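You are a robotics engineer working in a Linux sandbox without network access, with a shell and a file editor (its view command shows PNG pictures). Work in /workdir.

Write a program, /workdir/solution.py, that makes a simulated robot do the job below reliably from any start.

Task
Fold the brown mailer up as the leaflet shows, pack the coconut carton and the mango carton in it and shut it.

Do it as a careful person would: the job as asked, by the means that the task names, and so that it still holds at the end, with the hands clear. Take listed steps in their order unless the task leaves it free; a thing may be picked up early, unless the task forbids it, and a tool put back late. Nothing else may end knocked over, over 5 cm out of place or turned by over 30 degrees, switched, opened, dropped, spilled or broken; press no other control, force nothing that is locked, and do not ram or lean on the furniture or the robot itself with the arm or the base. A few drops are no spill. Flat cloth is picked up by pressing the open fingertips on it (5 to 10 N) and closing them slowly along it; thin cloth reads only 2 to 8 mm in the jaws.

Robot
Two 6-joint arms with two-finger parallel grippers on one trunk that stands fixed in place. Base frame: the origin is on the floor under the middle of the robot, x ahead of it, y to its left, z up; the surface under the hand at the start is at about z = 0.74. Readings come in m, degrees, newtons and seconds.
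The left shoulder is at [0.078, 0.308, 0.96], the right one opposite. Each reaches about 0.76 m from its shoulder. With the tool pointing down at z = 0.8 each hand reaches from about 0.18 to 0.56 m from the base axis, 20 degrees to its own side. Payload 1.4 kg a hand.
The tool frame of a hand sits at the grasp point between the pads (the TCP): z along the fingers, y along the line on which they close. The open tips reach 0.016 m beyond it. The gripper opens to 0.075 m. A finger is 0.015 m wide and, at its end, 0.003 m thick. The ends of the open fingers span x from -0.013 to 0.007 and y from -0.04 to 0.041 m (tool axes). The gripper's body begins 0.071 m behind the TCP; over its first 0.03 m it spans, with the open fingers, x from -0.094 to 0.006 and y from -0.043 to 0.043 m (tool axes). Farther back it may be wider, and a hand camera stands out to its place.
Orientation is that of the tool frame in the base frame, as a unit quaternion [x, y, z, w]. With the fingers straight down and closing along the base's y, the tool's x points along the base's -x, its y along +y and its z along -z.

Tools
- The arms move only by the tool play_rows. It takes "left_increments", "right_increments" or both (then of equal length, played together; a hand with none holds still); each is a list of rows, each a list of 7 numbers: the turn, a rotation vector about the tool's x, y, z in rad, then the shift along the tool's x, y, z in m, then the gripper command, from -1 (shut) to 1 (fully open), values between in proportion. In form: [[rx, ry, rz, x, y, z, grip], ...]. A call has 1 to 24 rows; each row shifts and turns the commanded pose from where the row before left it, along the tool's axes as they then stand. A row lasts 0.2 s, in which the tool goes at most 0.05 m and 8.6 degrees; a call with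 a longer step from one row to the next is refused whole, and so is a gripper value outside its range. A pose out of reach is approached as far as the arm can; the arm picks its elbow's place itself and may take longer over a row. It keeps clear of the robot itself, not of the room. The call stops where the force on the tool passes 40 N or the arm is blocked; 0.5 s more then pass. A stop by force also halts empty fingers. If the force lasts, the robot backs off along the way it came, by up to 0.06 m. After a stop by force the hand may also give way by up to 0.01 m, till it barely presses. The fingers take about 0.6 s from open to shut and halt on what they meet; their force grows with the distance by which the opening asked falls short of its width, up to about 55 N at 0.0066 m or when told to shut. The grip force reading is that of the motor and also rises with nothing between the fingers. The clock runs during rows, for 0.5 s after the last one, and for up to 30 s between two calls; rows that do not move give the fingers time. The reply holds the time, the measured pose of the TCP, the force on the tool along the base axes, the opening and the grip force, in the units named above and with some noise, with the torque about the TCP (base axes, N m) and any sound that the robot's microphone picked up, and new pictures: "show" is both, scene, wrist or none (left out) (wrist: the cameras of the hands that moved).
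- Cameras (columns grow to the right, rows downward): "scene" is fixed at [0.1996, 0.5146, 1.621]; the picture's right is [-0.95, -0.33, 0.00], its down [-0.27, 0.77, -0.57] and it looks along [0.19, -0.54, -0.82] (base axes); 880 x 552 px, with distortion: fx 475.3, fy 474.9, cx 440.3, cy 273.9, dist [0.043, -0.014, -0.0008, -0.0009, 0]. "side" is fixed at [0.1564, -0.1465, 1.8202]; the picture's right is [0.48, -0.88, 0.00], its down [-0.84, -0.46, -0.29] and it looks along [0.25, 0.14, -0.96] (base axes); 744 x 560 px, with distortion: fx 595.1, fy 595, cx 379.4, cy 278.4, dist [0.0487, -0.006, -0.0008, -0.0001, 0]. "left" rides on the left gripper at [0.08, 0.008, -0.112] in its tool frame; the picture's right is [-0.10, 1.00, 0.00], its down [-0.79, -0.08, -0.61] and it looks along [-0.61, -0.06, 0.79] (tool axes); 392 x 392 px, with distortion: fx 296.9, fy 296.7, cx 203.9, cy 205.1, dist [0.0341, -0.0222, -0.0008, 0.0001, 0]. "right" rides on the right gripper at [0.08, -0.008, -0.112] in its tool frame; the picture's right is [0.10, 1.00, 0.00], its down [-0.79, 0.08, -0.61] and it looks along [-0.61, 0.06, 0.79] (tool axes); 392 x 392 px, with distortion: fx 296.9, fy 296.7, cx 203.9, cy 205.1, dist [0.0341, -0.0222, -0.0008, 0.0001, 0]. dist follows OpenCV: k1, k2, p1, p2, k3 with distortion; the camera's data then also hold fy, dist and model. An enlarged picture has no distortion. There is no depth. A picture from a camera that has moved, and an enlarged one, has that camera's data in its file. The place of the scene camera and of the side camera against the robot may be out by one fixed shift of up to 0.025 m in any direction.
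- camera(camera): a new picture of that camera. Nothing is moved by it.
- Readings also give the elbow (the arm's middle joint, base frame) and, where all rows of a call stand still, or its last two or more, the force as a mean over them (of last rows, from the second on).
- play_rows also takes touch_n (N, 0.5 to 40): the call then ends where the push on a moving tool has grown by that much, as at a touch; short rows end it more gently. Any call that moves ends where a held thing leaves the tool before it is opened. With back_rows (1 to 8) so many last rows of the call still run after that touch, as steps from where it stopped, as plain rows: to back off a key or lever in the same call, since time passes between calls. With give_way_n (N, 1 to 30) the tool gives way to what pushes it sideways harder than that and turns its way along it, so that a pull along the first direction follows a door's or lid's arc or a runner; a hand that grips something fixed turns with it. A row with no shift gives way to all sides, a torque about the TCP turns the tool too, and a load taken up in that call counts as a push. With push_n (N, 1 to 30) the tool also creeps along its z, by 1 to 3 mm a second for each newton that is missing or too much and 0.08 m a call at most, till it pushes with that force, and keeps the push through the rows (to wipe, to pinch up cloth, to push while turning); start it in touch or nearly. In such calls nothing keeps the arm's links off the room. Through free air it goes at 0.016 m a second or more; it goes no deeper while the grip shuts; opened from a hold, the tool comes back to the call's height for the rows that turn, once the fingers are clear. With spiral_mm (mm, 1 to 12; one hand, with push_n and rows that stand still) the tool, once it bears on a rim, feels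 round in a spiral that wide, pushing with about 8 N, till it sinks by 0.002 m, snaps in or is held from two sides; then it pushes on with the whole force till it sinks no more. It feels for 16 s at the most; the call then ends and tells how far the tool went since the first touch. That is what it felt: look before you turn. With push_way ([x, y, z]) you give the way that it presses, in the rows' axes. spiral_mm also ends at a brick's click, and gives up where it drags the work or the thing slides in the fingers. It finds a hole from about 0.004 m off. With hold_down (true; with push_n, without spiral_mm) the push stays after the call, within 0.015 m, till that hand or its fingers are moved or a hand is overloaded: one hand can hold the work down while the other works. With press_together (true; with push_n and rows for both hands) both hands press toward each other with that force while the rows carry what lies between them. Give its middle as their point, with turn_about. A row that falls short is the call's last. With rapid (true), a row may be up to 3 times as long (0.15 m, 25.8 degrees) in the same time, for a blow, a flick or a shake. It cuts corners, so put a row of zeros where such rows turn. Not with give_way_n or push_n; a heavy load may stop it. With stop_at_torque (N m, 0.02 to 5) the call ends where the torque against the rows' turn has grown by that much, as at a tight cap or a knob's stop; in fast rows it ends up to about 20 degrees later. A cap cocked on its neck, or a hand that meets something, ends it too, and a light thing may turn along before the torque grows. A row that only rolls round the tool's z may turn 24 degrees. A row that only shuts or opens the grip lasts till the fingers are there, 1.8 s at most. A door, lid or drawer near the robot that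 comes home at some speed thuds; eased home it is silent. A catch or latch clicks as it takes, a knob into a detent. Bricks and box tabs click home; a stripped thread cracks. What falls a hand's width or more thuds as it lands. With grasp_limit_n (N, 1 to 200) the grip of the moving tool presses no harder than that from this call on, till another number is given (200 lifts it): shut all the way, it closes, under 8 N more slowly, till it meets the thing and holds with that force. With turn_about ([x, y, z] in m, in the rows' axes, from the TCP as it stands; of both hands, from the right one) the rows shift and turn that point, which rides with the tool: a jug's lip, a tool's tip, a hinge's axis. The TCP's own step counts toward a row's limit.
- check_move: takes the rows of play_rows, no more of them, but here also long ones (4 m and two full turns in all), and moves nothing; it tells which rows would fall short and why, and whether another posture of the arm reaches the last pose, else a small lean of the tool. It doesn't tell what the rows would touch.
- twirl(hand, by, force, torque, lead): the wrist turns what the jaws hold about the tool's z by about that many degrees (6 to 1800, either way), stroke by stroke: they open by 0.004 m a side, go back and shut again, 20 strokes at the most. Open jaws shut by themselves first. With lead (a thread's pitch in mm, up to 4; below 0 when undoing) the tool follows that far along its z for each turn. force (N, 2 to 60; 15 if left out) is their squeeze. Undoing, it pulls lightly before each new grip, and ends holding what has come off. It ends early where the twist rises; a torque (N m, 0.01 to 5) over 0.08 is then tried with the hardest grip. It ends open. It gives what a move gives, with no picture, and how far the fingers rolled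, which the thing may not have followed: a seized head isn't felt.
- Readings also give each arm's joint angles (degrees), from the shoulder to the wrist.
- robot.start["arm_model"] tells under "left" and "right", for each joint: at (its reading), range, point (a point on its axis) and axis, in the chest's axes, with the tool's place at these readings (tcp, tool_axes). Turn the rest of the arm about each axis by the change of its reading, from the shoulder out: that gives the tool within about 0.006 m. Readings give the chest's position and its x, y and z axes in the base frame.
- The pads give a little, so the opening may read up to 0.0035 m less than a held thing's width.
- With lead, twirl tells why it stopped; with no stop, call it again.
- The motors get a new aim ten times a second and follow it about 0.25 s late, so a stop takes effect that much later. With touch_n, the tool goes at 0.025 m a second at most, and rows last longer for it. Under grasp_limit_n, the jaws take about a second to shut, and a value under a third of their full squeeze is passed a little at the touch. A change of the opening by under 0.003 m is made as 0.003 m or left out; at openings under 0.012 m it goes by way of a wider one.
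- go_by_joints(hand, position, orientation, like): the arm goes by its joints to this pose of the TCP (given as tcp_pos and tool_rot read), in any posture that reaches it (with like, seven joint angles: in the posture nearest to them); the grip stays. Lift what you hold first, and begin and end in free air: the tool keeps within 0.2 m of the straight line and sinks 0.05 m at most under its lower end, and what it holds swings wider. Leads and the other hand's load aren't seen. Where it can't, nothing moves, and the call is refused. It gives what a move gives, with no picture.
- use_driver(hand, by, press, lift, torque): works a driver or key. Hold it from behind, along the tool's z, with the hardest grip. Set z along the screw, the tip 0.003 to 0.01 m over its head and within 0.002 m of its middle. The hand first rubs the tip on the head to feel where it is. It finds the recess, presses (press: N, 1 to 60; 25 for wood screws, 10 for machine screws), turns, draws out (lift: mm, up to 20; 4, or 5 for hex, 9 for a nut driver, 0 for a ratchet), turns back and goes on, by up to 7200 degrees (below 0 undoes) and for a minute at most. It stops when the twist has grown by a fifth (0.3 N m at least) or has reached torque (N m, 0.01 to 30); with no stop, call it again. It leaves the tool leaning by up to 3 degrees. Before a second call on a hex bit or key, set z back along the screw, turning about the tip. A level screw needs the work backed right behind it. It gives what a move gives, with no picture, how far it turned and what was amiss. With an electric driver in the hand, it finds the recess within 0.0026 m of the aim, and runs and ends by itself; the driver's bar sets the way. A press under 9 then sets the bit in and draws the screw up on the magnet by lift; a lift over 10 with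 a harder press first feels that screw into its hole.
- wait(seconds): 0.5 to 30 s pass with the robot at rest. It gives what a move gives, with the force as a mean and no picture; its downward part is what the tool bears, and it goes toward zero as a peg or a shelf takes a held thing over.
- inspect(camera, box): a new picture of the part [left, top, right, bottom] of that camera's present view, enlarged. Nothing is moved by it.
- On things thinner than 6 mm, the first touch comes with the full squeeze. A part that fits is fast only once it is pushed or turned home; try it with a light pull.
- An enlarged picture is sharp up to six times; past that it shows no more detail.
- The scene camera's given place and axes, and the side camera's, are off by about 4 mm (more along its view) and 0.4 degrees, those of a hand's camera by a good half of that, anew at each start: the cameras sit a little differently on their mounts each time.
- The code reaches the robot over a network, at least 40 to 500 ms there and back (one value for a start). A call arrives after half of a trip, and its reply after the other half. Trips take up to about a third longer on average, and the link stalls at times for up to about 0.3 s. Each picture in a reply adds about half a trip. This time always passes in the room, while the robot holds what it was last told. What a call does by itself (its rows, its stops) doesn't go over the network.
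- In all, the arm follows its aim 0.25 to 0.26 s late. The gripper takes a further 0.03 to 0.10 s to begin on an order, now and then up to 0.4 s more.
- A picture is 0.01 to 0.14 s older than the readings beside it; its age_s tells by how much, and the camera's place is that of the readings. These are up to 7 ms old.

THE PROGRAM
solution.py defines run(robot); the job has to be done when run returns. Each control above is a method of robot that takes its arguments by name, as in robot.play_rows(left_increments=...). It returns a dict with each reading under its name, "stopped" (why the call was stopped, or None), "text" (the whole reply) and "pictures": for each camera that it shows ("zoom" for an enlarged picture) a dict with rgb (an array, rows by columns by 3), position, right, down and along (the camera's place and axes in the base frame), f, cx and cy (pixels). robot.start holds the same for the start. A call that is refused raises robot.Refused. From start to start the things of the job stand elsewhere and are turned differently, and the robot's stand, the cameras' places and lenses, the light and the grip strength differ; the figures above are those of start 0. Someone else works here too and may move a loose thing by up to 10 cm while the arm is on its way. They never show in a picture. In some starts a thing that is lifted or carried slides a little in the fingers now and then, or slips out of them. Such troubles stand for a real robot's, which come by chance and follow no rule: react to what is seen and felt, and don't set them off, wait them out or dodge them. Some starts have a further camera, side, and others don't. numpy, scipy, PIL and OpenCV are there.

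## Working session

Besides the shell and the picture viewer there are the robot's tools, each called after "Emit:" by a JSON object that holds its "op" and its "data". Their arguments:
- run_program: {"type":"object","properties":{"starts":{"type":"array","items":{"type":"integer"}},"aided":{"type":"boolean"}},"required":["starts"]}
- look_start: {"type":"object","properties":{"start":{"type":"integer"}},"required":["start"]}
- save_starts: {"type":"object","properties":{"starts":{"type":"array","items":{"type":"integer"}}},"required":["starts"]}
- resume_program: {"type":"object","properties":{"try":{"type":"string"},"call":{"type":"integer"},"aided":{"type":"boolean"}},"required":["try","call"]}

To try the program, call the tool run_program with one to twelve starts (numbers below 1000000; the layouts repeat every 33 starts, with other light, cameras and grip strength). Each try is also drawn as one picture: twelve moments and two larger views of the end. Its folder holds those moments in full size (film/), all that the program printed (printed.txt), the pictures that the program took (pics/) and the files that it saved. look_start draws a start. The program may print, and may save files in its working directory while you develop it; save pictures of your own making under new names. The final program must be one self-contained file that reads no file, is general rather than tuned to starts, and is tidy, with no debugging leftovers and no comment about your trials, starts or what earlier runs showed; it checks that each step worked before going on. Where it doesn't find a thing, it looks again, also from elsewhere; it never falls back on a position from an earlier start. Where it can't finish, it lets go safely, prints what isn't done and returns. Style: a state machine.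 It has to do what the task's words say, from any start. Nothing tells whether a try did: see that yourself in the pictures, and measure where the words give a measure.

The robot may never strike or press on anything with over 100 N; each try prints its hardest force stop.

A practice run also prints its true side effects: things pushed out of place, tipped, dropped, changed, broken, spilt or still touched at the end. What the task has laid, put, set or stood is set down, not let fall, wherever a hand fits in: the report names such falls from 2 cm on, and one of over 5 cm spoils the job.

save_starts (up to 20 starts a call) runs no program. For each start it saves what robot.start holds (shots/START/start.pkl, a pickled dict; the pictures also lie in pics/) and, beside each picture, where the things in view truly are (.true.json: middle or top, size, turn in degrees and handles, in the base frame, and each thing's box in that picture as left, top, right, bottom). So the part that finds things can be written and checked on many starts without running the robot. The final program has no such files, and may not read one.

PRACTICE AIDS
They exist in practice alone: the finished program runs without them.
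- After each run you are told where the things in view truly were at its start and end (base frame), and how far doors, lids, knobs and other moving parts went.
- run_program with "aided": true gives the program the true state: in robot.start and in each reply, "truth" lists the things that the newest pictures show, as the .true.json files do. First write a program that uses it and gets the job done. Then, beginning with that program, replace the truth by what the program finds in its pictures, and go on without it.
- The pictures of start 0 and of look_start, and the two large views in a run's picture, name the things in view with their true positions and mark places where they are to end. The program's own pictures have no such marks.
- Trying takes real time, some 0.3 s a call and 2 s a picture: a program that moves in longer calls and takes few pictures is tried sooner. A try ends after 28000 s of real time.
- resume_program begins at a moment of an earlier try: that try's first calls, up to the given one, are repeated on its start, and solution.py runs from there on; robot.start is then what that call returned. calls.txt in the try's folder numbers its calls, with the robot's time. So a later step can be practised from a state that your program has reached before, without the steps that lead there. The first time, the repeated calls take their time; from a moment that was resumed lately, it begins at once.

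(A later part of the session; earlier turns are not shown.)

Emit:
{"op": "run_program", "data": {"starts": [0,1,2,3,5,7,8,9,12,14,18,19], "aided": true}}

```text
start 0: the program ran to its end; ended at 613 s after 265 calls; force stops 2, the hardest at 42 N; side effects: none; picture: runs/079_start0/film.png
truly, at the start (base frame, m): brown mailer middle [0.341, -0.045, 0.741], turned -112.0 degrees; coconut carton middle [0.597, 0.165, 0.75], turned 138.0 degrees; brown mailer inside top [0.345, -0.047, 0.743], turned -112.0 degrees; mango carton middle [0.528, -0.393, 0.75], turned 57.0 degrees; brown mailer left inner wall middle [0.414, 0.135, 0.741], turned to 0.0 degrees (shut 90.0, open 0.0); brown mailer right inner wall middle [0.269, -0.225, 0.741], turned to 0.0 degrees (shut 90.0, open 0.0); brown mailer left front ear middle [0.304, 0.094, 0.741], turned to -0.0 degrees (shut 90.0, open 0.0); brown mailer left wall top middle [0.401, 0.103, 0.741], turned to 0.0 degrees (shut 90.0, open 0.0); brown mailer right wall top middle [0.282, -0.193, 0.741], turned to 0.0 degrees (shut 90.0, open 0.0); brown mailer left outer wall middle [0.388, 0.071, 0.741], turned to -0.0 degrees (shut 90.0, open 0.0); brown mailer right back ear middle [0.379, -0.184, 0.741], turned to 0.0 degrees (shut 90.0, open 0.0)
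truly, at the end (base frame, m): brown mailer middle [0.376, -0.01, 0.742], turned -92.0 degrees; coconut carton middle [0.466, 0.371, 0.75], turned 179.0 degrees; brown mailer inside top [0.38, -0.01, 0.743], turned -92.0 degrees; mango carton middle [0.528, -0.393, 0.75], turned 57.0 degrees
truly, parts that move: brown mailer left inner wall turns from 90 (shut) to 0 (open) degrees: 0 at the start, 0 to 0.1 on the way, 0.1 at the end; brown mailer right inner wall turns from 90 (shut) to 0 (open) degrees: 0 at the start, 0 to 0.1 on the way, 0.1 at the end; brown mailer left front ear turns from 90 (shut) to 0 (open) degrees: -0 at the start, -0 to -0 on the way, 0 at the end; brown mailer left wall top turns from 90 (shut) to 0 (open) degrees: 0 at the start, -0.1 to 0 on the way, -0.1 at the end; brown mailer right wall top turns from 90 (shut) to 0 (open) degrees: 0 at the start, -0.1 to 0.1 on the way, -0.1 at the end; brown mailer left outer wall turns from 90 (shut) to 0 (open) degrees: -0 at the start, -0 to -0 on the way, 0 at the end; brown mailer right back ear turns from 90 (shut) to 0 (open) degrees: 0 at the start, 0 to 0 on the way, 0 at the end; brown mailer left back ear turns from 90 (shut) to 0 (open) degrees: 0 at the start, 0 to 0 on the way, 0 at the end

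start 1: the program ran to its end; ended at 1640 s after 715 calls; force stops 0; side effects: none; picture: runs/079_start1/film.png
truly, at the start (base frame, m): brown mailer middle [0.445, 0.012, 0.741], turned 143.0 degrees; coconut carton middle [0.406, 0.289, 0.75], turned 102.0 degrees; brown mailer inside top [0.443, 0.009, 0.743], turned 143.0 degrees; mango carton middle [0.489, -0.342, 0.75], turned -140.0 degrees; brown mailer lid middle [0.34, -0.127, 0.741], turned to -0.0 degrees (shut 90.0, open 0.0); brown mailer tuck flap middle [0.29, -0.193, 0.741], turned to -0.0 degrees (shut 90.0, open 0.0); brown mailer right inner wall middle [0.291, 0.129, 0.741], turned to -0.0 degrees (shut 90.0, open 0.0); brown mailer right lid wing middle [0.256, -0.064, 0.741], turned to 0.0 degrees (shut 90.0, open 0.0); brown mailer right wall top middle [0.318, 0.109, 0.741], turned to -0.0 degrees (shut 90.0, open 0.0); brown mailer right outer wall middle [0.346, 0.088, 0.741], turned to -0.0 degrees (shut 90.0, open 0.0); brown mailer right back ear middle [0.302, 0.013, 0.741], turned to 0.0 degrees (shut 90.0, open 0.0); brown mailer back wall middle [0.392, -0.058, 0.741], turned to -0.0 degrees (shut 90.0, open 0.0); brown mailer left lid wing middle [0.424, -0.19, 0.741], turned to 0.0 degrees (shut 90.0, open 0.0); brown mailer right front ear middle [0.406, 0.151, 0.741], turned to -0.0 degrees (shut 90.0, open 0.0); brown mailer left back ear middle [0.485, -0.126, 0.741], turned to 0.0 degrees (shut 90.0, open 0.0); brown mailer front wall middle [0.498, 0.082, 0.741], turned to 0.0 degrees (shut 90.0, open 0.0)
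truly, at the end (base frame, m): brown mailer middle [0.396, 0.001, 0.741], turned -89.0 degrees; coconut carton middle [0.389, 0.004, 0.753], turned 88.0 degrees; brown mailer inside top [0.4, 0.002, 0.743], turned -89.0 degrees; mango carton middle [0.391, 0.001, 0.774], turned -87.0 degrees
truly, parts that move: brown mailer lid turns from 90 (shut) to 0 (open) degrees: -0 at the start, -22.8 to 89.1 on the way, 89 at the end; brown mailer tuck flap turns from 90 (shut) to 0 (open) degrees: -0 at the start, -0.4 to 126.4 on the way, 90.6 at the end; brown mailer right inner wall turns from 90 (shut) to 0 (open) degrees: -0 at the start, -0 to 100.9 on the way, 88.9 at the end; brown mailer right lid wing turns from 90 (shut) to 0 (open) degrees: 0 at the start, 0 to 156.9 on the way, 92.8 at the end; brown mailer right wall top turns from 90 (shut) to 0 (open) degrees: -0 at the start, -0.1 to 99 on the way, 90.4 at the end; brown mailer right outer wall turns from 90 (shut) to 0 (open) degrees: -0 at the start, -0 to 90.4 on the way, 89.6 at the end; brown mailer right back ear turns from 90 (shut) to 0 (open) degrees: 0 at the start, 0 to 153.3 on the way, 89.5 at the end; brown mailer back wall turns from 90 (shut) to 0 (open) degrees: -0 at the start, -0 to 91.2 on the way, 91.1 at the end

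start 2: the program ran to its end; ended at 1462 s after 712 calls; force stops 0; side effects: none; picture: runs/079_start2/film.png
truly, at the start (base frame, m): brown mailer middle [0.42, -0.023, 0.741], turned -24.0 degrees; coconut carton middle [0.627, 0.269, 0.75], turned 39.0 degrees; brown mailer inside top [0.422, -0.02, 0.743], turned -24.0 degrees; mango carton middle [0.465, -0.419, 0.75], turned 118.0 degrees; brown mailer front wall middle [0.384, -0.103, 0.741], turned to 0.0 degrees (shut 90.0, open 0.0); brown mailer right front ear middle [0.49, -0.149, 0.741], turned to -0.0 degrees (shut 90.0, open 0.0); brown mailer left front ear middle [0.28, -0.056, 0.741], turned to -0.0 degrees (shut 90.0, open 0.0); brown mailer right outer wall middle [0.534, -0.074, 0.741], turned to -0.0 degrees (shut 90.0, open 0.0); brown mailer left outer wall middle [0.306, 0.028, 0.741], turned to -0.0 degrees (shut 90.0, open 0.0); brown mailer right wall top middle [0.566, -0.088, 0.741], turned to 0.0 degrees (shut 90.0, open 0.0); brown mailer left wall top middle [0.274, 0.042, 0.741], turned to -0.0 degrees (shut 90.0, open 0.0); brown mailer right inner wall middle [0.597, -0.102, 0.741], turned to 0.0 degrees (shut 90.0, open 0.0); brown mailer left inner wall middle [0.243, 0.056, 0.741], turned to -0.0 degrees (shut 90.0, open 0.0); brown mailer back wall middle [0.456, 0.057, 0.741], turned to -0.0 degrees (shut 90.0, open 0.0); brown mailer right back ear middle [0.56, 0.009, 0.741], turned to 0.0 degrees (shut 90.0, open 0.0); brown mailer left back ear middle [0.35, 0.103, 0.741], turned to 0.0 degrees (shut 90.0, open 0.0)
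truly, at the end (base frame, m): brown mailer middle [0.413, 0.002, 0.741], turned -87.0 degrees; coconut carton middle [0.408, 0.002, 0.753], turned -89.0 degrees; brown mailer inside top [0.417, 0.002, 0.743], turned -87.0 degrees; mango carton middle [0.406, 0.004, 0.774], turned -85.0 degrees
truly, parts that move: brown mailer front wall turns from 90 (shut) to 0 (open) degrees: 0 at the start, 0 to 150 on the way, 89.3 at the end; brown mailer right front ear turns from 90 (shut) to 0 (open) degrees: -0 at the start, -41 to 154.1 on the way, 89.5 at the end; brown mailer left front ear turns from 90 (shut) to 0 (open) degrees: -0 at the start, -40.7 to 155.2 on the way, 89.5 at the end; brown mailer right outer wall turns from 90 (shut) to 0 (open) degrees: -0 at the start, -0 to 90.4 on the way, 89.6 at the end; brown mailer left outer wall turns from 90 (shut) to 0 (open) degrees: -0 at the start, -4.3 to 90.4 on the way, 89.6 at the end; brown mailer right wall top turns from 90 (shut) to 0 (open) degrees: 0 at the start, -0.1 to 99.1 on the way, 89.7 at the end; brown mailer left wall top turns from 90 (shut) to 0 (open) degrees: -0 at the start, -0.1 to 98 on the way, 89.9 at the end; brown mailer right inner wall turns from 90 (shut) to 0 (open) degrees: 0 at the start, 0 to 109.3 on the way, 89.6 at the end

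start 3: the program ran to its end; ended at 1622 s after 720 calls; force stops 1, the hardest at 40 N; side effects: none; picture: runs/079_start3/film.png
truly, at the start (base frame, m): brown mailer middle [0.466, -0.097, 0.741], turned -122.0 degrees; coconut carton middle [0.612, 0.204, 0.75], turned -109.0 degrees; brown mailer inside top [0.469, -0.099, 0.743], turned -122.0 degrees; mango carton middle [0.536, -0.446, 0.75], turned -73.0 degrees; brown mailer right inner wall middle [0.363, -0.262, 0.741], turned to 0.0 degrees (shut 90.0, open 0.0); brown mailer right wall top middle [0.382, -0.233, 0.741], turned to 0.0 degrees (shut 90.0, open 0.0); brown mailer right outer wall middle [0.4, -0.204, 0.741], turned to -0.0 degrees (shut 90.0, open 0.0); brown mailer right back ear middle [0.479, -0.241, 0.741], turned to 0.0 degrees (shut 90.0, open 0.0); brown mailer right front ear middle [0.331, -0.15, 0.741], turned to -0.0 degrees (shut 90.0, open 0.0)
truly, at the end (base frame, m): brown mailer middle [0.416, 0.011, 0.741], turned -87.0 degrees; coconut carton middle [0.394, 0.008, 0.753], turned -88.0 degrees; brown mailer inside top [0.42, 0.011, 0.743], turned -87.0 degrees; mango carton middle [0.431, 0.025, 0.765], turned 92.0 degrees
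truly, parts that move: brown mailer right inner wall turns from 90 (shut) to 0 (open) degrees: 0 at the start, 0 to 106.6 on the way, 88.7 at the end; brown mailer right wall top turns from 90 (shut) to 0 (open) degrees: 0 at the start, -0.1 to 99.5 on the way, 90.7 at the end; brown mailer right outer wall turns from 90 (shut) to 0 (open) degrees: -0 at the start, -0 to 90.4 on the way, 89.6 at the end; brown mailer right back ear turns from 90 (shut) to 0 (open) degrees: 0 at the start, 0 to 152.6 on the way, 89.5 at the end; brown mailer right front ear turns from 90 (shut) to 0 (open) degrees: -0 at the start, -42.7 to 153.8 on the way, 89.5 at the end; brown mailer left front ear turns from 90 (shut) to 0 (open) degrees: -0 at the start, -42.5 to 157.4 on the way, 89.5 at the end; brown mailer left inner wall turns from 90 (shut) to 0 (open) degrees: 0 at the start, 0 to 106.5 on the way, 88.3 at the end; brown mailer left wall top turns from 90 (shut) to 0 (open) degrees: 0 at the start, -0.1 to 98.3 on the way, 91.1 at the end

start 5: the program ran to its end; ended at 1722 s after 744 calls; force stops 0; side effects: none; picture: runs/079_start5/film.png
truly, at the start (base frame, m): brown mailer middle [0.437, 0.008, 0.741], turned -115.0 degrees; coconut carton middle [0.349, 0.301, 0.75], turned -11.0 degrees; brown mailer inside top [0.44, 0.006, 0.743], turned -115.0 degrees; mango carton middle [0.415, -0.29, 0.75], turned -163.0 degrees; brown mailer right inner wall middle [0.356, -0.169, 0.741], turned to 0.0 degrees (shut 90.0, open 0.0); brown mailer right wall top middle [0.37, -0.138, 0.741], turned to 0.0 degrees (shut 90.0, open 0.0); brown mailer right outer wall middle [0.385, -0.106, 0.741], turned to -0.0 degrees (shut 90.0, open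 0.0); brown mailer left front ear middle [0.405, 0.148, 0.741], turned to -0.0 degrees (shut 90.0, open 0.0); brown mailer right back ear middle [0.468, -0.133, 0.741], turned to 0.0 degrees (shut 90.0, open 0.0)
truly, at the end (base frame, m): brown mailer middle [0.387, -0.008, 0.741], turned -88.0 degrees; coconut carton middle [0.381, -0.006, 0.753], turned -91.0 degrees; brown mailer inside top [0.391, -0.008, 0.743], turned -88.0 degrees; mango carton middle [0.382, -0.009, 0.774], turned -86.0 degrees
truly, parts that move: brown mailer right inner wall turns from 90 (shut) to 0 (open) degrees: 0 at the start, 0 to 104.4 on the way, 89.2 at the end; brown mailer right wall top turns from 90 (shut) to 0 (open) degrees: 0 at the start, -0.1 to 97.9 on the way, 90.1 at the end; brown mailer right outer wall turns from 90 (shut) to 0 (open) degrees: -0 at the start, -0 to 90.4 on the way, 89.6 at the end; brown mailer left front ear turns from 90 (shut) to 0 (open) degrees: -0 at the start, -76.9 to 148.5 on the way, 89.5 at the end; brown mailer right back ear turns from 90 (shut) to 0 (open) degrees: 0 at the start, 0 to 150.5 on the way, 89.5 at the end; brown mailer left inner wall turns from 90 (shut) to 0 (open) degrees: 0 at the start, 0 to 109.6 on the way, 89.2 at the end; brown mailer left wall top turns from 90 (shut) to 0 (open) degrees: 0 at the start, -0.1 to 98.8 on the way, 90.2 at the end; brown mailer left outer wall turns from 90 (shut) to 0 (open) degrees: -0 at the start, -0 to 90.5 on the way, 89.6 at the end

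start 7: the program ran to its end; ended at 1594 s after 752 calls; force stops 0; side effects: none; picture: runs/079_start7/film.png
truly, at the start (base frame, m): brown mailer middle [0.46, 0.078, 0.741], turned -126.0 degrees; coconut carton middle [0.615, 0.327, 0.75], turned -119.0 degrees; brown mailer inside top [0.463, 0.075, 0.743], turned -126.0 degrees; mango carton middle [0.648, -0.316, 0.75], turned -136.0 degrees; brown mailer left front ear middle [0.459, 0.222, 0.741], turned to -0.0 degrees (shut 90.0, open 0.0)
truly, at the end (base frame, m): brown mailer middle [0.37, -0.004, 0.741], turned -89.0 degrees; coconut carton middle [0.364, -0.002, 0.753], turned 89.0 degrees; brown mailer inside top [0.374, -0.004, 0.743], turned -89.0 degrees; mango carton middle [0.366, -0.006, 0.774], turned -87.0 degrees
truly, parts that move: brown mailer left front ear turns from 90 (shut) to 0 (open) degrees: -0 at the start, -54.3 to 154.1 on the way, 89.5 at the end; brown mailer front wall turns from 90 (shut) to 0 (open) degrees: 0 at the start, 0 to 153.6 on the way, 89.3 at the end; brown mailer left outer wall turns from 90 (shut) to 0 (open) degrees: -0 at the start, -0 to 90.5 on the way, 89.6 at the end; brown mailer left wall top turns from 90 (shut) to 0 (open) degrees: 0 at the start, -0.5 to 98.4 on the way, 89.9 at the end; brown mailer left inner wall turns from 90 (shut) to 0 (open) degrees: 0 at the start, -0.4 to 108.1 on the way, 89.4 at the end; brown mailer left back ear turns from 90 (shut) to 0 (open) degrees: 0 at the start, 0 to 150.7 on the way, 89.5 at the end; brown mailer right front ear turns from 90 (shut) to 0 (open) degrees: -0 at the start, -54.2 to 149 on the way, 89.5 at the end; brown mailer back wall turns from 90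 (shut) to 0 (open) degrees: -0 at the start, -0 to 91.2 on the way, 91 at the end

start 8: the program ran to its end; ended at 1438 s after 663 calls; force stops 0; side effects: none; picture: runs/079_start8/film.png
truly, at the start (base frame, m): brown mailer middle [0.417, -0.148, 0.741], turned -76.0 degrees; coconut carton middle [0.386, 0.182, 0.75], turned 148.0 degrees; brown mailer inside top [0.421, -0.147, 0.743], turned -76.0 degrees; mango carton middle [0.521, -0.411, 0.75], turned -142.0 degrees; brown mailer left inner wall middle [0.371, 0.041, 0.741], turned to 0.0 degrees (shut 90.0, open 0.0); brown mailer left front ear middle [0.305, -0.057, 0.741], turned to -0.0 degrees (shut 90.0, open 0.0); brown mailer left wall top middle [0.379, 0.007, 0.741], turned to 0.0 degrees (shut 90.0, open 0.0); brown mailer left outer wall middle [0.387, -0.026, 0.741], turned to -0.0 degrees (shut 90.0, open 0.0); brown mailer left back ear middle [0.474, -0.016, 0.741], turned to 0.0 degrees (shut 90.0, open 0.0); brown mailer front wall middle [0.332, -0.169, 0.741], turned to 0.0 degrees (shut 90.0, open 0.0); brown mailer back wall middle [0.503, -0.127, 0.741], turned to -0.0 degrees (shut 90.0, open 0.0); brown mailer left lid wing middle [0.562, -0.004, 0.741], turned to 0.0 degrees (shut 90.0, open 0.0); brown mailer right front ear middle [0.36, -0.28, 0.741], turned to -0.0 degrees (shut 90.0, open 0.0); brown mailer right inner wall middle [0.463, -0.336, 0.741], turned to 0.0 degrees (shut 90.0, open 0.0); brown mailer lid middle [0.586, -0.106, 0.741], turned to -0.0 degrees (shut 90.0, open 0.0); brown mailer right wall top middle [0.455, -0.303, 0.741], turned to 0.0 degrees (shut 90.0, open 0.0)
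truly, at the end (base frame, m): brown mailer middle [0.405, -0.01, 0.741], turned -91.0 degrees; coconut carton middle [0.398, -0.009, 0.753], turned 86.0 degrees; brown mailer inside top [0.409, -0.01, 0.743], turned -91.0 degrees; mango carton middle [0.398, -0.007, 0.774], turned -89.0 degrees
truly, parts that move: brown mailer left inner wall turns from 90 (shut) to 0 (open) degrees: 0 at the start, 0 to 109.9 on the way, 92.2 at the end; brown mailer left front ear turns from 90 (shut) to 0 (open) degrees: -0 at the start, -33.3 to 147.6 on the way, 89.5 at the end; brown mailer left wall top turns from 90 (shut) to 0 (open) degrees: 0 at the start, -0.1 to 98.5 on the way, 87.1 at the end; brown mailer left outer wall turns from 90 (shut) to 0 (open) degrees: -0 at the start, -0 to 90.5 on the way, 89.6 at the end; brown mailer left back ear turns from 90 (shut) to 0 (open) degrees: 0 at the start, 0 to 151.2 on the way, 89.5 at the end; brown mailer front wall turns from 90 (shut) to 0 (open) degrees: 0 at the start, 0 to 148.3 on the way, 89.3 at the end; brown mailer back wall turns from 90 (shut) to 0 (open) degrees: -0 at the start, -0 to 91.2 on the way, 91 at the end; brown mailer left lid wing turns from 90 (shut) to 0 (open) degrees: 0 at the start, 0 to 158.6 on the way, 93.8 at the end

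start 9: the program ran to its end; ended at 1323 s after 650 calls; force stops 0; side effects: none; picture: runs/079_start9/film.png
truly, at the start (base frame, m): brown mailer middle [0.408, -0.022, 0.741], turned -123.0 degrees; coconut carton middle [0.403, 0.294, 0.75], turned 42.0 degrees; brown mailer inside top [0.412, -0.024, 0.743], turned -123.0 degrees; mango carton middle [0.476, -0.396, 0.75], turned 65.0 degrees; brown mailer front wall middle [0.335, 0.026, 0.741], turned to 0.0 degrees (shut 90.0, open 0.0); brown mailer left front ear middle [0.399, 0.121, 0.741], turned to -0.0 degrees (shut 90.0, open 0.0); brown mailer right wall top middle [0.321, -0.156, 0.741], turned to 0.0 degrees (shut 90.0, open 0.0); brown mailer right outer wall middle [0.34, -0.127, 0.741], turned to -0.0 degrees (shut 90.0, open 0.0); brown mailer right inner wall middle [0.302, -0.185, 0.741], turned to 0.0 degrees (shut 90.0, open 0.0); brown mailer right front ear middle [0.273, -0.071, 0.741], turned to -0.0 degrees (shut 90.0, open 0.0); brown mailer right back ear middle [0.418, -0.166, 0.741], turned to 0.0 degrees (shut 90.0, open 0.0); brown mailer left outer wall middle [0.477, 0.082, 0.741], turned to -0.0 degrees (shut 90.0, open 0.0); brown mailer left wall top middle [0.496, 0.111, 0.741], turned to 0.0 degrees (shut 90.0, open 0.0); brown mailer left inner wall middle [0.515, 0.14, 0.741], turned to 0.0 degrees (shut 90.0, open 0.0); brown mailer back wall middle [0.482, -0.071, 0.741], turned to -0.0 degrees (shut 90.0, open 0.0); brown mailer right lid wing middle [0.497, -0.206, 0.741], turned to 0.0 degrees (shut 90.0, open 0.0)
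truly, at the end (base frame, m): brown mailer middle [0.4, 0.004, 0.741], turned -86.0 degrees; coconut carton middle [0.394, 0.008, 0.753], turned -90.0 degrees; brown mailer inside top [0.404, 0.004, 0.743], turned -86.0 degrees; mango carton middle [0.395, 0.008, 0.774], turned 95.0 degrees
truly, parts that move: brown mailer front wall turns from 90 (shut) to 0 (open) degrees: 0 at the start, 0 to 151.8 on the way, 89.3 at the end; brown mailer left front ear turns from 90 (shut) to 0 (open) degrees: -0 at the start, -47.8 to 152.4 on the way, 89.5 at the end; brown mailer right wall top turns from 90 (shut) to 0 (open) degrees: 0 at the start, -0.1 to 97.9 on the way, 90.1 at the end; brown mailer right outer wall turns from 90 (shut) to 0 (open) degrees: -0 at the start, -0 to 90.4 on the way, 89.6 at the end; brown mailer right inner wall turns from 90 (shut) to 0 (open) degrees: 0 at the start, 0 to 103.1 on the way, 89.2 at the end; brown mailer right front ear turns from 90 (shut) to 0 (open) degrees: -0 at the start, -47.9 to 152.7 on the way, 89.5 at the end; brown mailer right back ear turns from 90 (shut) to 0 (open) degrees: 0 at the start, 0 to 149.2 on the way, 89.5 at the end; brown mailer left outer wall turns from 90 (shut) to 0 (open) degrees: -0 at the start, -0 to 90.5 on the way, 89.6 at the end

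start 12: the program ran to its end; ended at 950 s after 415 calls; force stops 1, the hardest at 40 N; side effects: none; picture: runs/079_start12/film.png
truly, at the start (base frame, m): brown mailer middle [0.41, 0.107, 0.741], turned -118.0 degrees; coconut carton middle [0.473, 0.44, 0.75], turned -79.0 degrees; brown mailer inside top [0.414, 0.105, 0.743], turned -118.0 degrees; mango carton middle [0.486, -0.258, 0.75], turned -156.0 degrees; brown mailer left front ear middle [0.388, 0.249, 0.741], turned to -0.0 degrees (shut 90.0, open 0.0); brown mailer left inner wall middle [0.501, 0.278, 0.741], turned to 0.0 degrees (shut 90.0, open 0.0); brown mailer left wall top middle [0.485, 0.248, 0.741], turned to 0.0 degrees (shut 90.0, open 0.0); brown mailer right inner wall middle [0.319, -0.065, 0.741], turned to 0.0 degrees (shut 90.0, open 0.0)
truly, at the end (base frame, m): brown mailer middle [0.372, 0.0, 0.741], turned -89.0 degrees; coconut carton middle [0.473, 0.44, 0.75], turned -79.0 degrees; brown mailer inside top [0.376, 0.0, 0.743], turned -89.0 degrees; mango carton middle [0.461, -0.376, 0.75], turned -180.0 degrees
truly, parts that move: brown mailer left front ear turns from 90 (shut) to 0 (open) degrees: -0 at the start, -27.9 to 161.4 on the way, 95.5 at the end; brown mailer left inner wall turns from 90 (shut) to 0 (open) degrees: 0 at the start, 0 to 0.1 on the way, 0 at the end; brown mailer left wall top turns from 90 (shut) to 0 (open) degrees: 0 at the start, -0.1 to 0.3 on the way, 0.3 at the end; brown mailer right inner wall turns from 90 (shut) to 0 (open) degrees: 0 at the start, 0 to 26.8 on the way, 10.5 at the end; brown mailer left outer wall turns from 90 (shut) to 0 (open) degrees: -0 at the start, -0 to 0.5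 on the way, 0 at the end; brown mailer front wall turns from 90 (shut) to 0 (open) degrees: 0 at the start, 0 to 147.1 on the way, 81.3 at the end; brown mailer left back ear turns from 90 (shut) to 0 (open) degrees: 0 at the start, 0 to 58.4 on the way, 39.8 at the end; brown mailer back wall turns from 90 (shut) to 0 (open) degrees: -0 at the start, -0 to -0 on the way, -0 at the end

start 14: the program ran to its end; ended at 774 s after 328 calls; force stops 0; side effects: none; picture: runs/079_start14/film.png
truly, at the start (base frame, m): brown mailer middle [0.429, 0.065, 0.741], turned -57.0 degrees; coconut carton middle [0.427, 0.411, 0.75], turned 165.0 degrees; brown mailer inside top [0.433, 0.067, 0.743], turned -57.0 degrees; mango carton middle [0.641, -0.186, 0.75], turned 29.0 degrees; brown mailer left wall top middle [0.342, 0.198, 0.741], turned to 0.0 degrees (shut 90.0, open 0.0); brown mailer left inner wall middle [0.323, 0.227, 0.741], turned to 0.0 degrees (shut 90.0, open 0.0); brown mailer left front ear middle [0.294, 0.113, 0.741], turned to -0.0 degrees (shut 90.0, open 0.0); brown mailer left outer wall middle [0.361, 0.169, 0.741], turned to -0.0 degrees (shut 90.0, open 0.0); brown mailer left back ear middle [0.439, 0.208, 0.741], turned to 0.0 degrees (shut 90.0, open 0.0); brown mailer front wall middle [0.356, 0.017, 0.741], turned to 0.0 degrees (shut 90.0, open 0.0); brown mailer back wall middle [0.503, 0.113, 0.741], turned to -0.0 degrees (shut 90.0, open 0.0); brown mailer left lid wing middle [0.518, 0.249, 0.741], turned to 0.0 degrees (shut 90.0, open 0.0); brown mailer right front ear middle [0.42, -0.079, 0.741], turned to -0.0 degrees (shut 90.0, open 0.0); brown mailer lid middle [0.575, 0.161, 0.741],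 turned to -0.0 degrees (shut 90.0, open 0.0); brown mailer right outer wall middle [0.498, -0.04, 0.741], turned to -0.0 degrees (shut 90.0, open 0.0); brown mailer right back ear middle [0.565, 0.016, 0.741], turned to 0.0 degrees (shut 90.0, open 0.0)
truly, at the end (base frame, m): brown mailer middle [0.429, 0.065, 0.741], turned -57.0 degrees; coconut carton middle [0.427, 0.411, 0.75], turned 165.0 degrees; brown mailer inside top [0.433, 0.067, 0.743], turned -57.0 degrees; mango carton middle [0.448, -0.379, 0.75], turned -2.0 degrees
truly, parts that move: brown mailer left wall top turns from 90 (shut) to 0 (open) degrees: 0 at the start, 0 to 0 on the way, 0 at the end; brown mailer left inner wall turns from 90 (shut) to 0 (open) degrees: 0 at the start, 0 to 0 on the way, 0 at the end; brown mailer left front ear turns from 90 (shut) to 0 (open) degrees: -0 at the start, -0 to -0 on the way, -0 at the end; brown mailer left outer wall turns from 90 (shut) to 0 (open) degrees: -0 at the start, -0 to -0 on the way, -0 at the end; brown mailer left back ear turns from 90 (shut) to 0 (open) degrees: 0 at the start, 0 to 0 on the way, 0 at the end; brown mailer front wall turns from 90 (shut) to 0 (open) degrees: 0 at the start, 0 to 0 on the way, 0 at the end; brown mailer back wall turns from 90 (shut) to 0 (open) degrees: -0 at the start, -0 to -0 on the way, -0 at the end; brown mailer left lid wing turns from 90 (shut) to 0 (open) degrees: 0 at the start, 0 to 0 on the way, 0 at the end

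start 18: the program ran to its end; ended at 1382 s after 657 calls; force stops 0; side effects: none; picture: runs/079_start18/film.png
truly, at the start (base frame, m): brown mailer middle [0.315, -0.005, 0.741], turned -61.0 degrees; coconut carton middle [0.444, 0.351, 0.75], turned -17.0 degrees; brown mailer inside top [0.318, -0.003, 0.743], turned -61.0 degrees; mango carton middle [0.33, -0.445, 0.75], turned -62.0 degrees; brown mailer left back ear middle [0.336, 0.137, 0.741], turned to 0.0 degrees (shut 90.0, open 0.0); brown mailer left outer wall middle [0.255, 0.104, 0.741], turned to -0.0 degrees (shut 90.0, open 0.0); brown mailer left wall top middle [0.238, 0.135, 0.741], turned to 0.0 degrees (shut 90.0, open 0.0); brown mailer back wall middle [0.392, 0.037, 0.741], turned to -0.0 degrees (shut 90.0, open 0.0); brown mailer left inner wall middle [0.222, 0.165, 0.741], turned to 0.0 degrees (shut 90.0, open 0.0); brown mailer left lid wing middle [0.418, 0.171, 0.741], turned to 0.0 degrees (shut 90.0, open 0.0); brown mailer left front ear middle [0.184, 0.054, 0.741], turned to -0.0 degrees (shut 90.0, open 0.0); brown mailer lid middle [0.468, 0.078, 0.741], turned to -0.0 degrees (shut 90.0, open 0.0); brown mailer right front ear middle [0.294, -0.148, 0.741], turned to -0.0 degrees (shut 90.0, open 0.0); brown mailer front wall middle [0.238, -0.047, 0.741], turned to 0.0 degrees (shut 90.0, open 0.0); brown mailer right outer wall middle [0.374, -0.115, 0.741], turned to -0.0 degrees (shut 90.0, open 0.0); brown mailer right wall top middle [0.391, -0.146, 0.741], turned to 0.0 degrees (shut 90.0, open 0.0)
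truly, at the end (base frame, m): brown mailer middle [0.377, 0.009, 0.741], turned -89.0 degrees; coconut carton middle [0.373, 0.011, 0.753], turned -91.0 degrees; brown mailer inside top [0.381, 0.009, 0.743], turned -89.0 degrees; mango carton middle [0.375, 0.009, 0.774], turned 93.0 degrees
truly, parts that move: brown mailer left back ear turns from 90 (shut) to 0 (open) degrees: 0 at the start, 0 to 151.8 on the way, 89.5 at the end; brown mailer left outer wall turns from 90 (shut) to 0 (open) degrees: -0 at the start, -0 to 90.5 on the way, 89.6 at the end; brown mailer left wall top turns from 90 (shut) to 0 (open) degrees: 0 at the start, -0.1 to 98.3 on the way, 89.5 at the end; brown mailer back wall turns from 90 (shut) to 0 (open) degrees: -0 at the start, -0 to 91.2 on the way, 91 at the end; brown mailer left inner wall turns from 90 (shut) to 0 (open) degrees: 0 at the start, 0 to 110.1 on the way, 89.8 at the end; brown mailer left lid wing turns from 90 (shut) to 0 (open) degrees: 0 at the start, 0 to 157.3 on the way, 89 at the end; brown mailer left front ear turns from 90 (shut) to 0 (open) degrees: -0 at the start, -52 to 153.4 on the way, 89.5 at the end; brown mailer lid turns from 90 (shut) to 0 (open) degrees: -0 at the start, -19.9 to 88.7 on the way, 88.7 at the end

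start 19: the program ran to its end; ended at 1657 s after 796 calls; force stops 0; side effects: none; picture: runs/079_start19/film.png
truly, at the start (base frame, m): brown mailer middle [0.546, 0.188, 0.741], turned 150.0 degrees; coconut carton middle [0.398, 0.433, 0.75], turned -154.0 degrees; brown mailer inside top [0.544, 0.184, 0.743], turned 150.0 degrees; mango carton middle [0.638, -0.178, 0.75], turned 101.0 degrees; brown mailer right inner wall middle [0.378, 0.286, 0.741], turned to 0.0 degrees (shut 90.0, open 0.0); brown mailer right wall top middle [0.408, 0.268, 0.741], turned to 0.0 degrees (shut 90.0, open 0.0); brown mailer right front ear middle [0.49, 0.32, 0.741], turned to -0.0 degrees (shut 90.0, open 0.0); brown mailer tuck flap middle [0.416, -0.034, 0.741], turned to -0.0 degrees (shut 90.0, open 0.0)
truly, at the end (base frame, m): brown mailer middle [0.395, 0.01, 0.741], turned -87.0 degrees; coconut carton middle [0.389, 0.011, 0.753], turned 90.0 degrees; brown mailer inside top [0.399, 0.01, 0.743], turned -87.0 degrees; mango carton middle [0.389, 0.016, 0.774], turned 96.0 degrees
truly, parts that move: brown mailer right inner wall turns from 90 (shut) to 0 (open) degrees: 0 at the start, 0 to 103.3 on the way, 89.9 at the end; brown mailer right wall top turns from 90 (shut) to 0 (open) degrees: 0 at the start, -0.1 to 90.9 on the way, 89.4 at the end; brown mailer right front ear turns from 90 (shut) to 0 (open) degrees: -0 at the start, -68 to 151.2 on the way, 89.5 at the end; brown mailer tuck flap turns from 90 (shut) to 0 (open) degrees: -0 at the start, -0.5 to 123.4 on the way, 90.2 at the end; brown mailer right outer wall turns from 90 (shut) to 0 (open) degrees: -0 at the start, -0 to 90.4 on the way, 89.6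 at the end; brown mailer right back ear turns from 90 (shut) to 0 (open) degrees: 0 at the start, 0 to 149 on the way, 89.5 at the end; brown mailer back wall turns from 90 (shut) to 0 (open) degrees: -0 at the start, -0 to 91.2 on the way, 91 at the end; brown mailer right lid wing turns from 90 (shut) to 0 (open) degrees: 0 at the start, 0 to 159.9 on the way, 94.2 at the end
```

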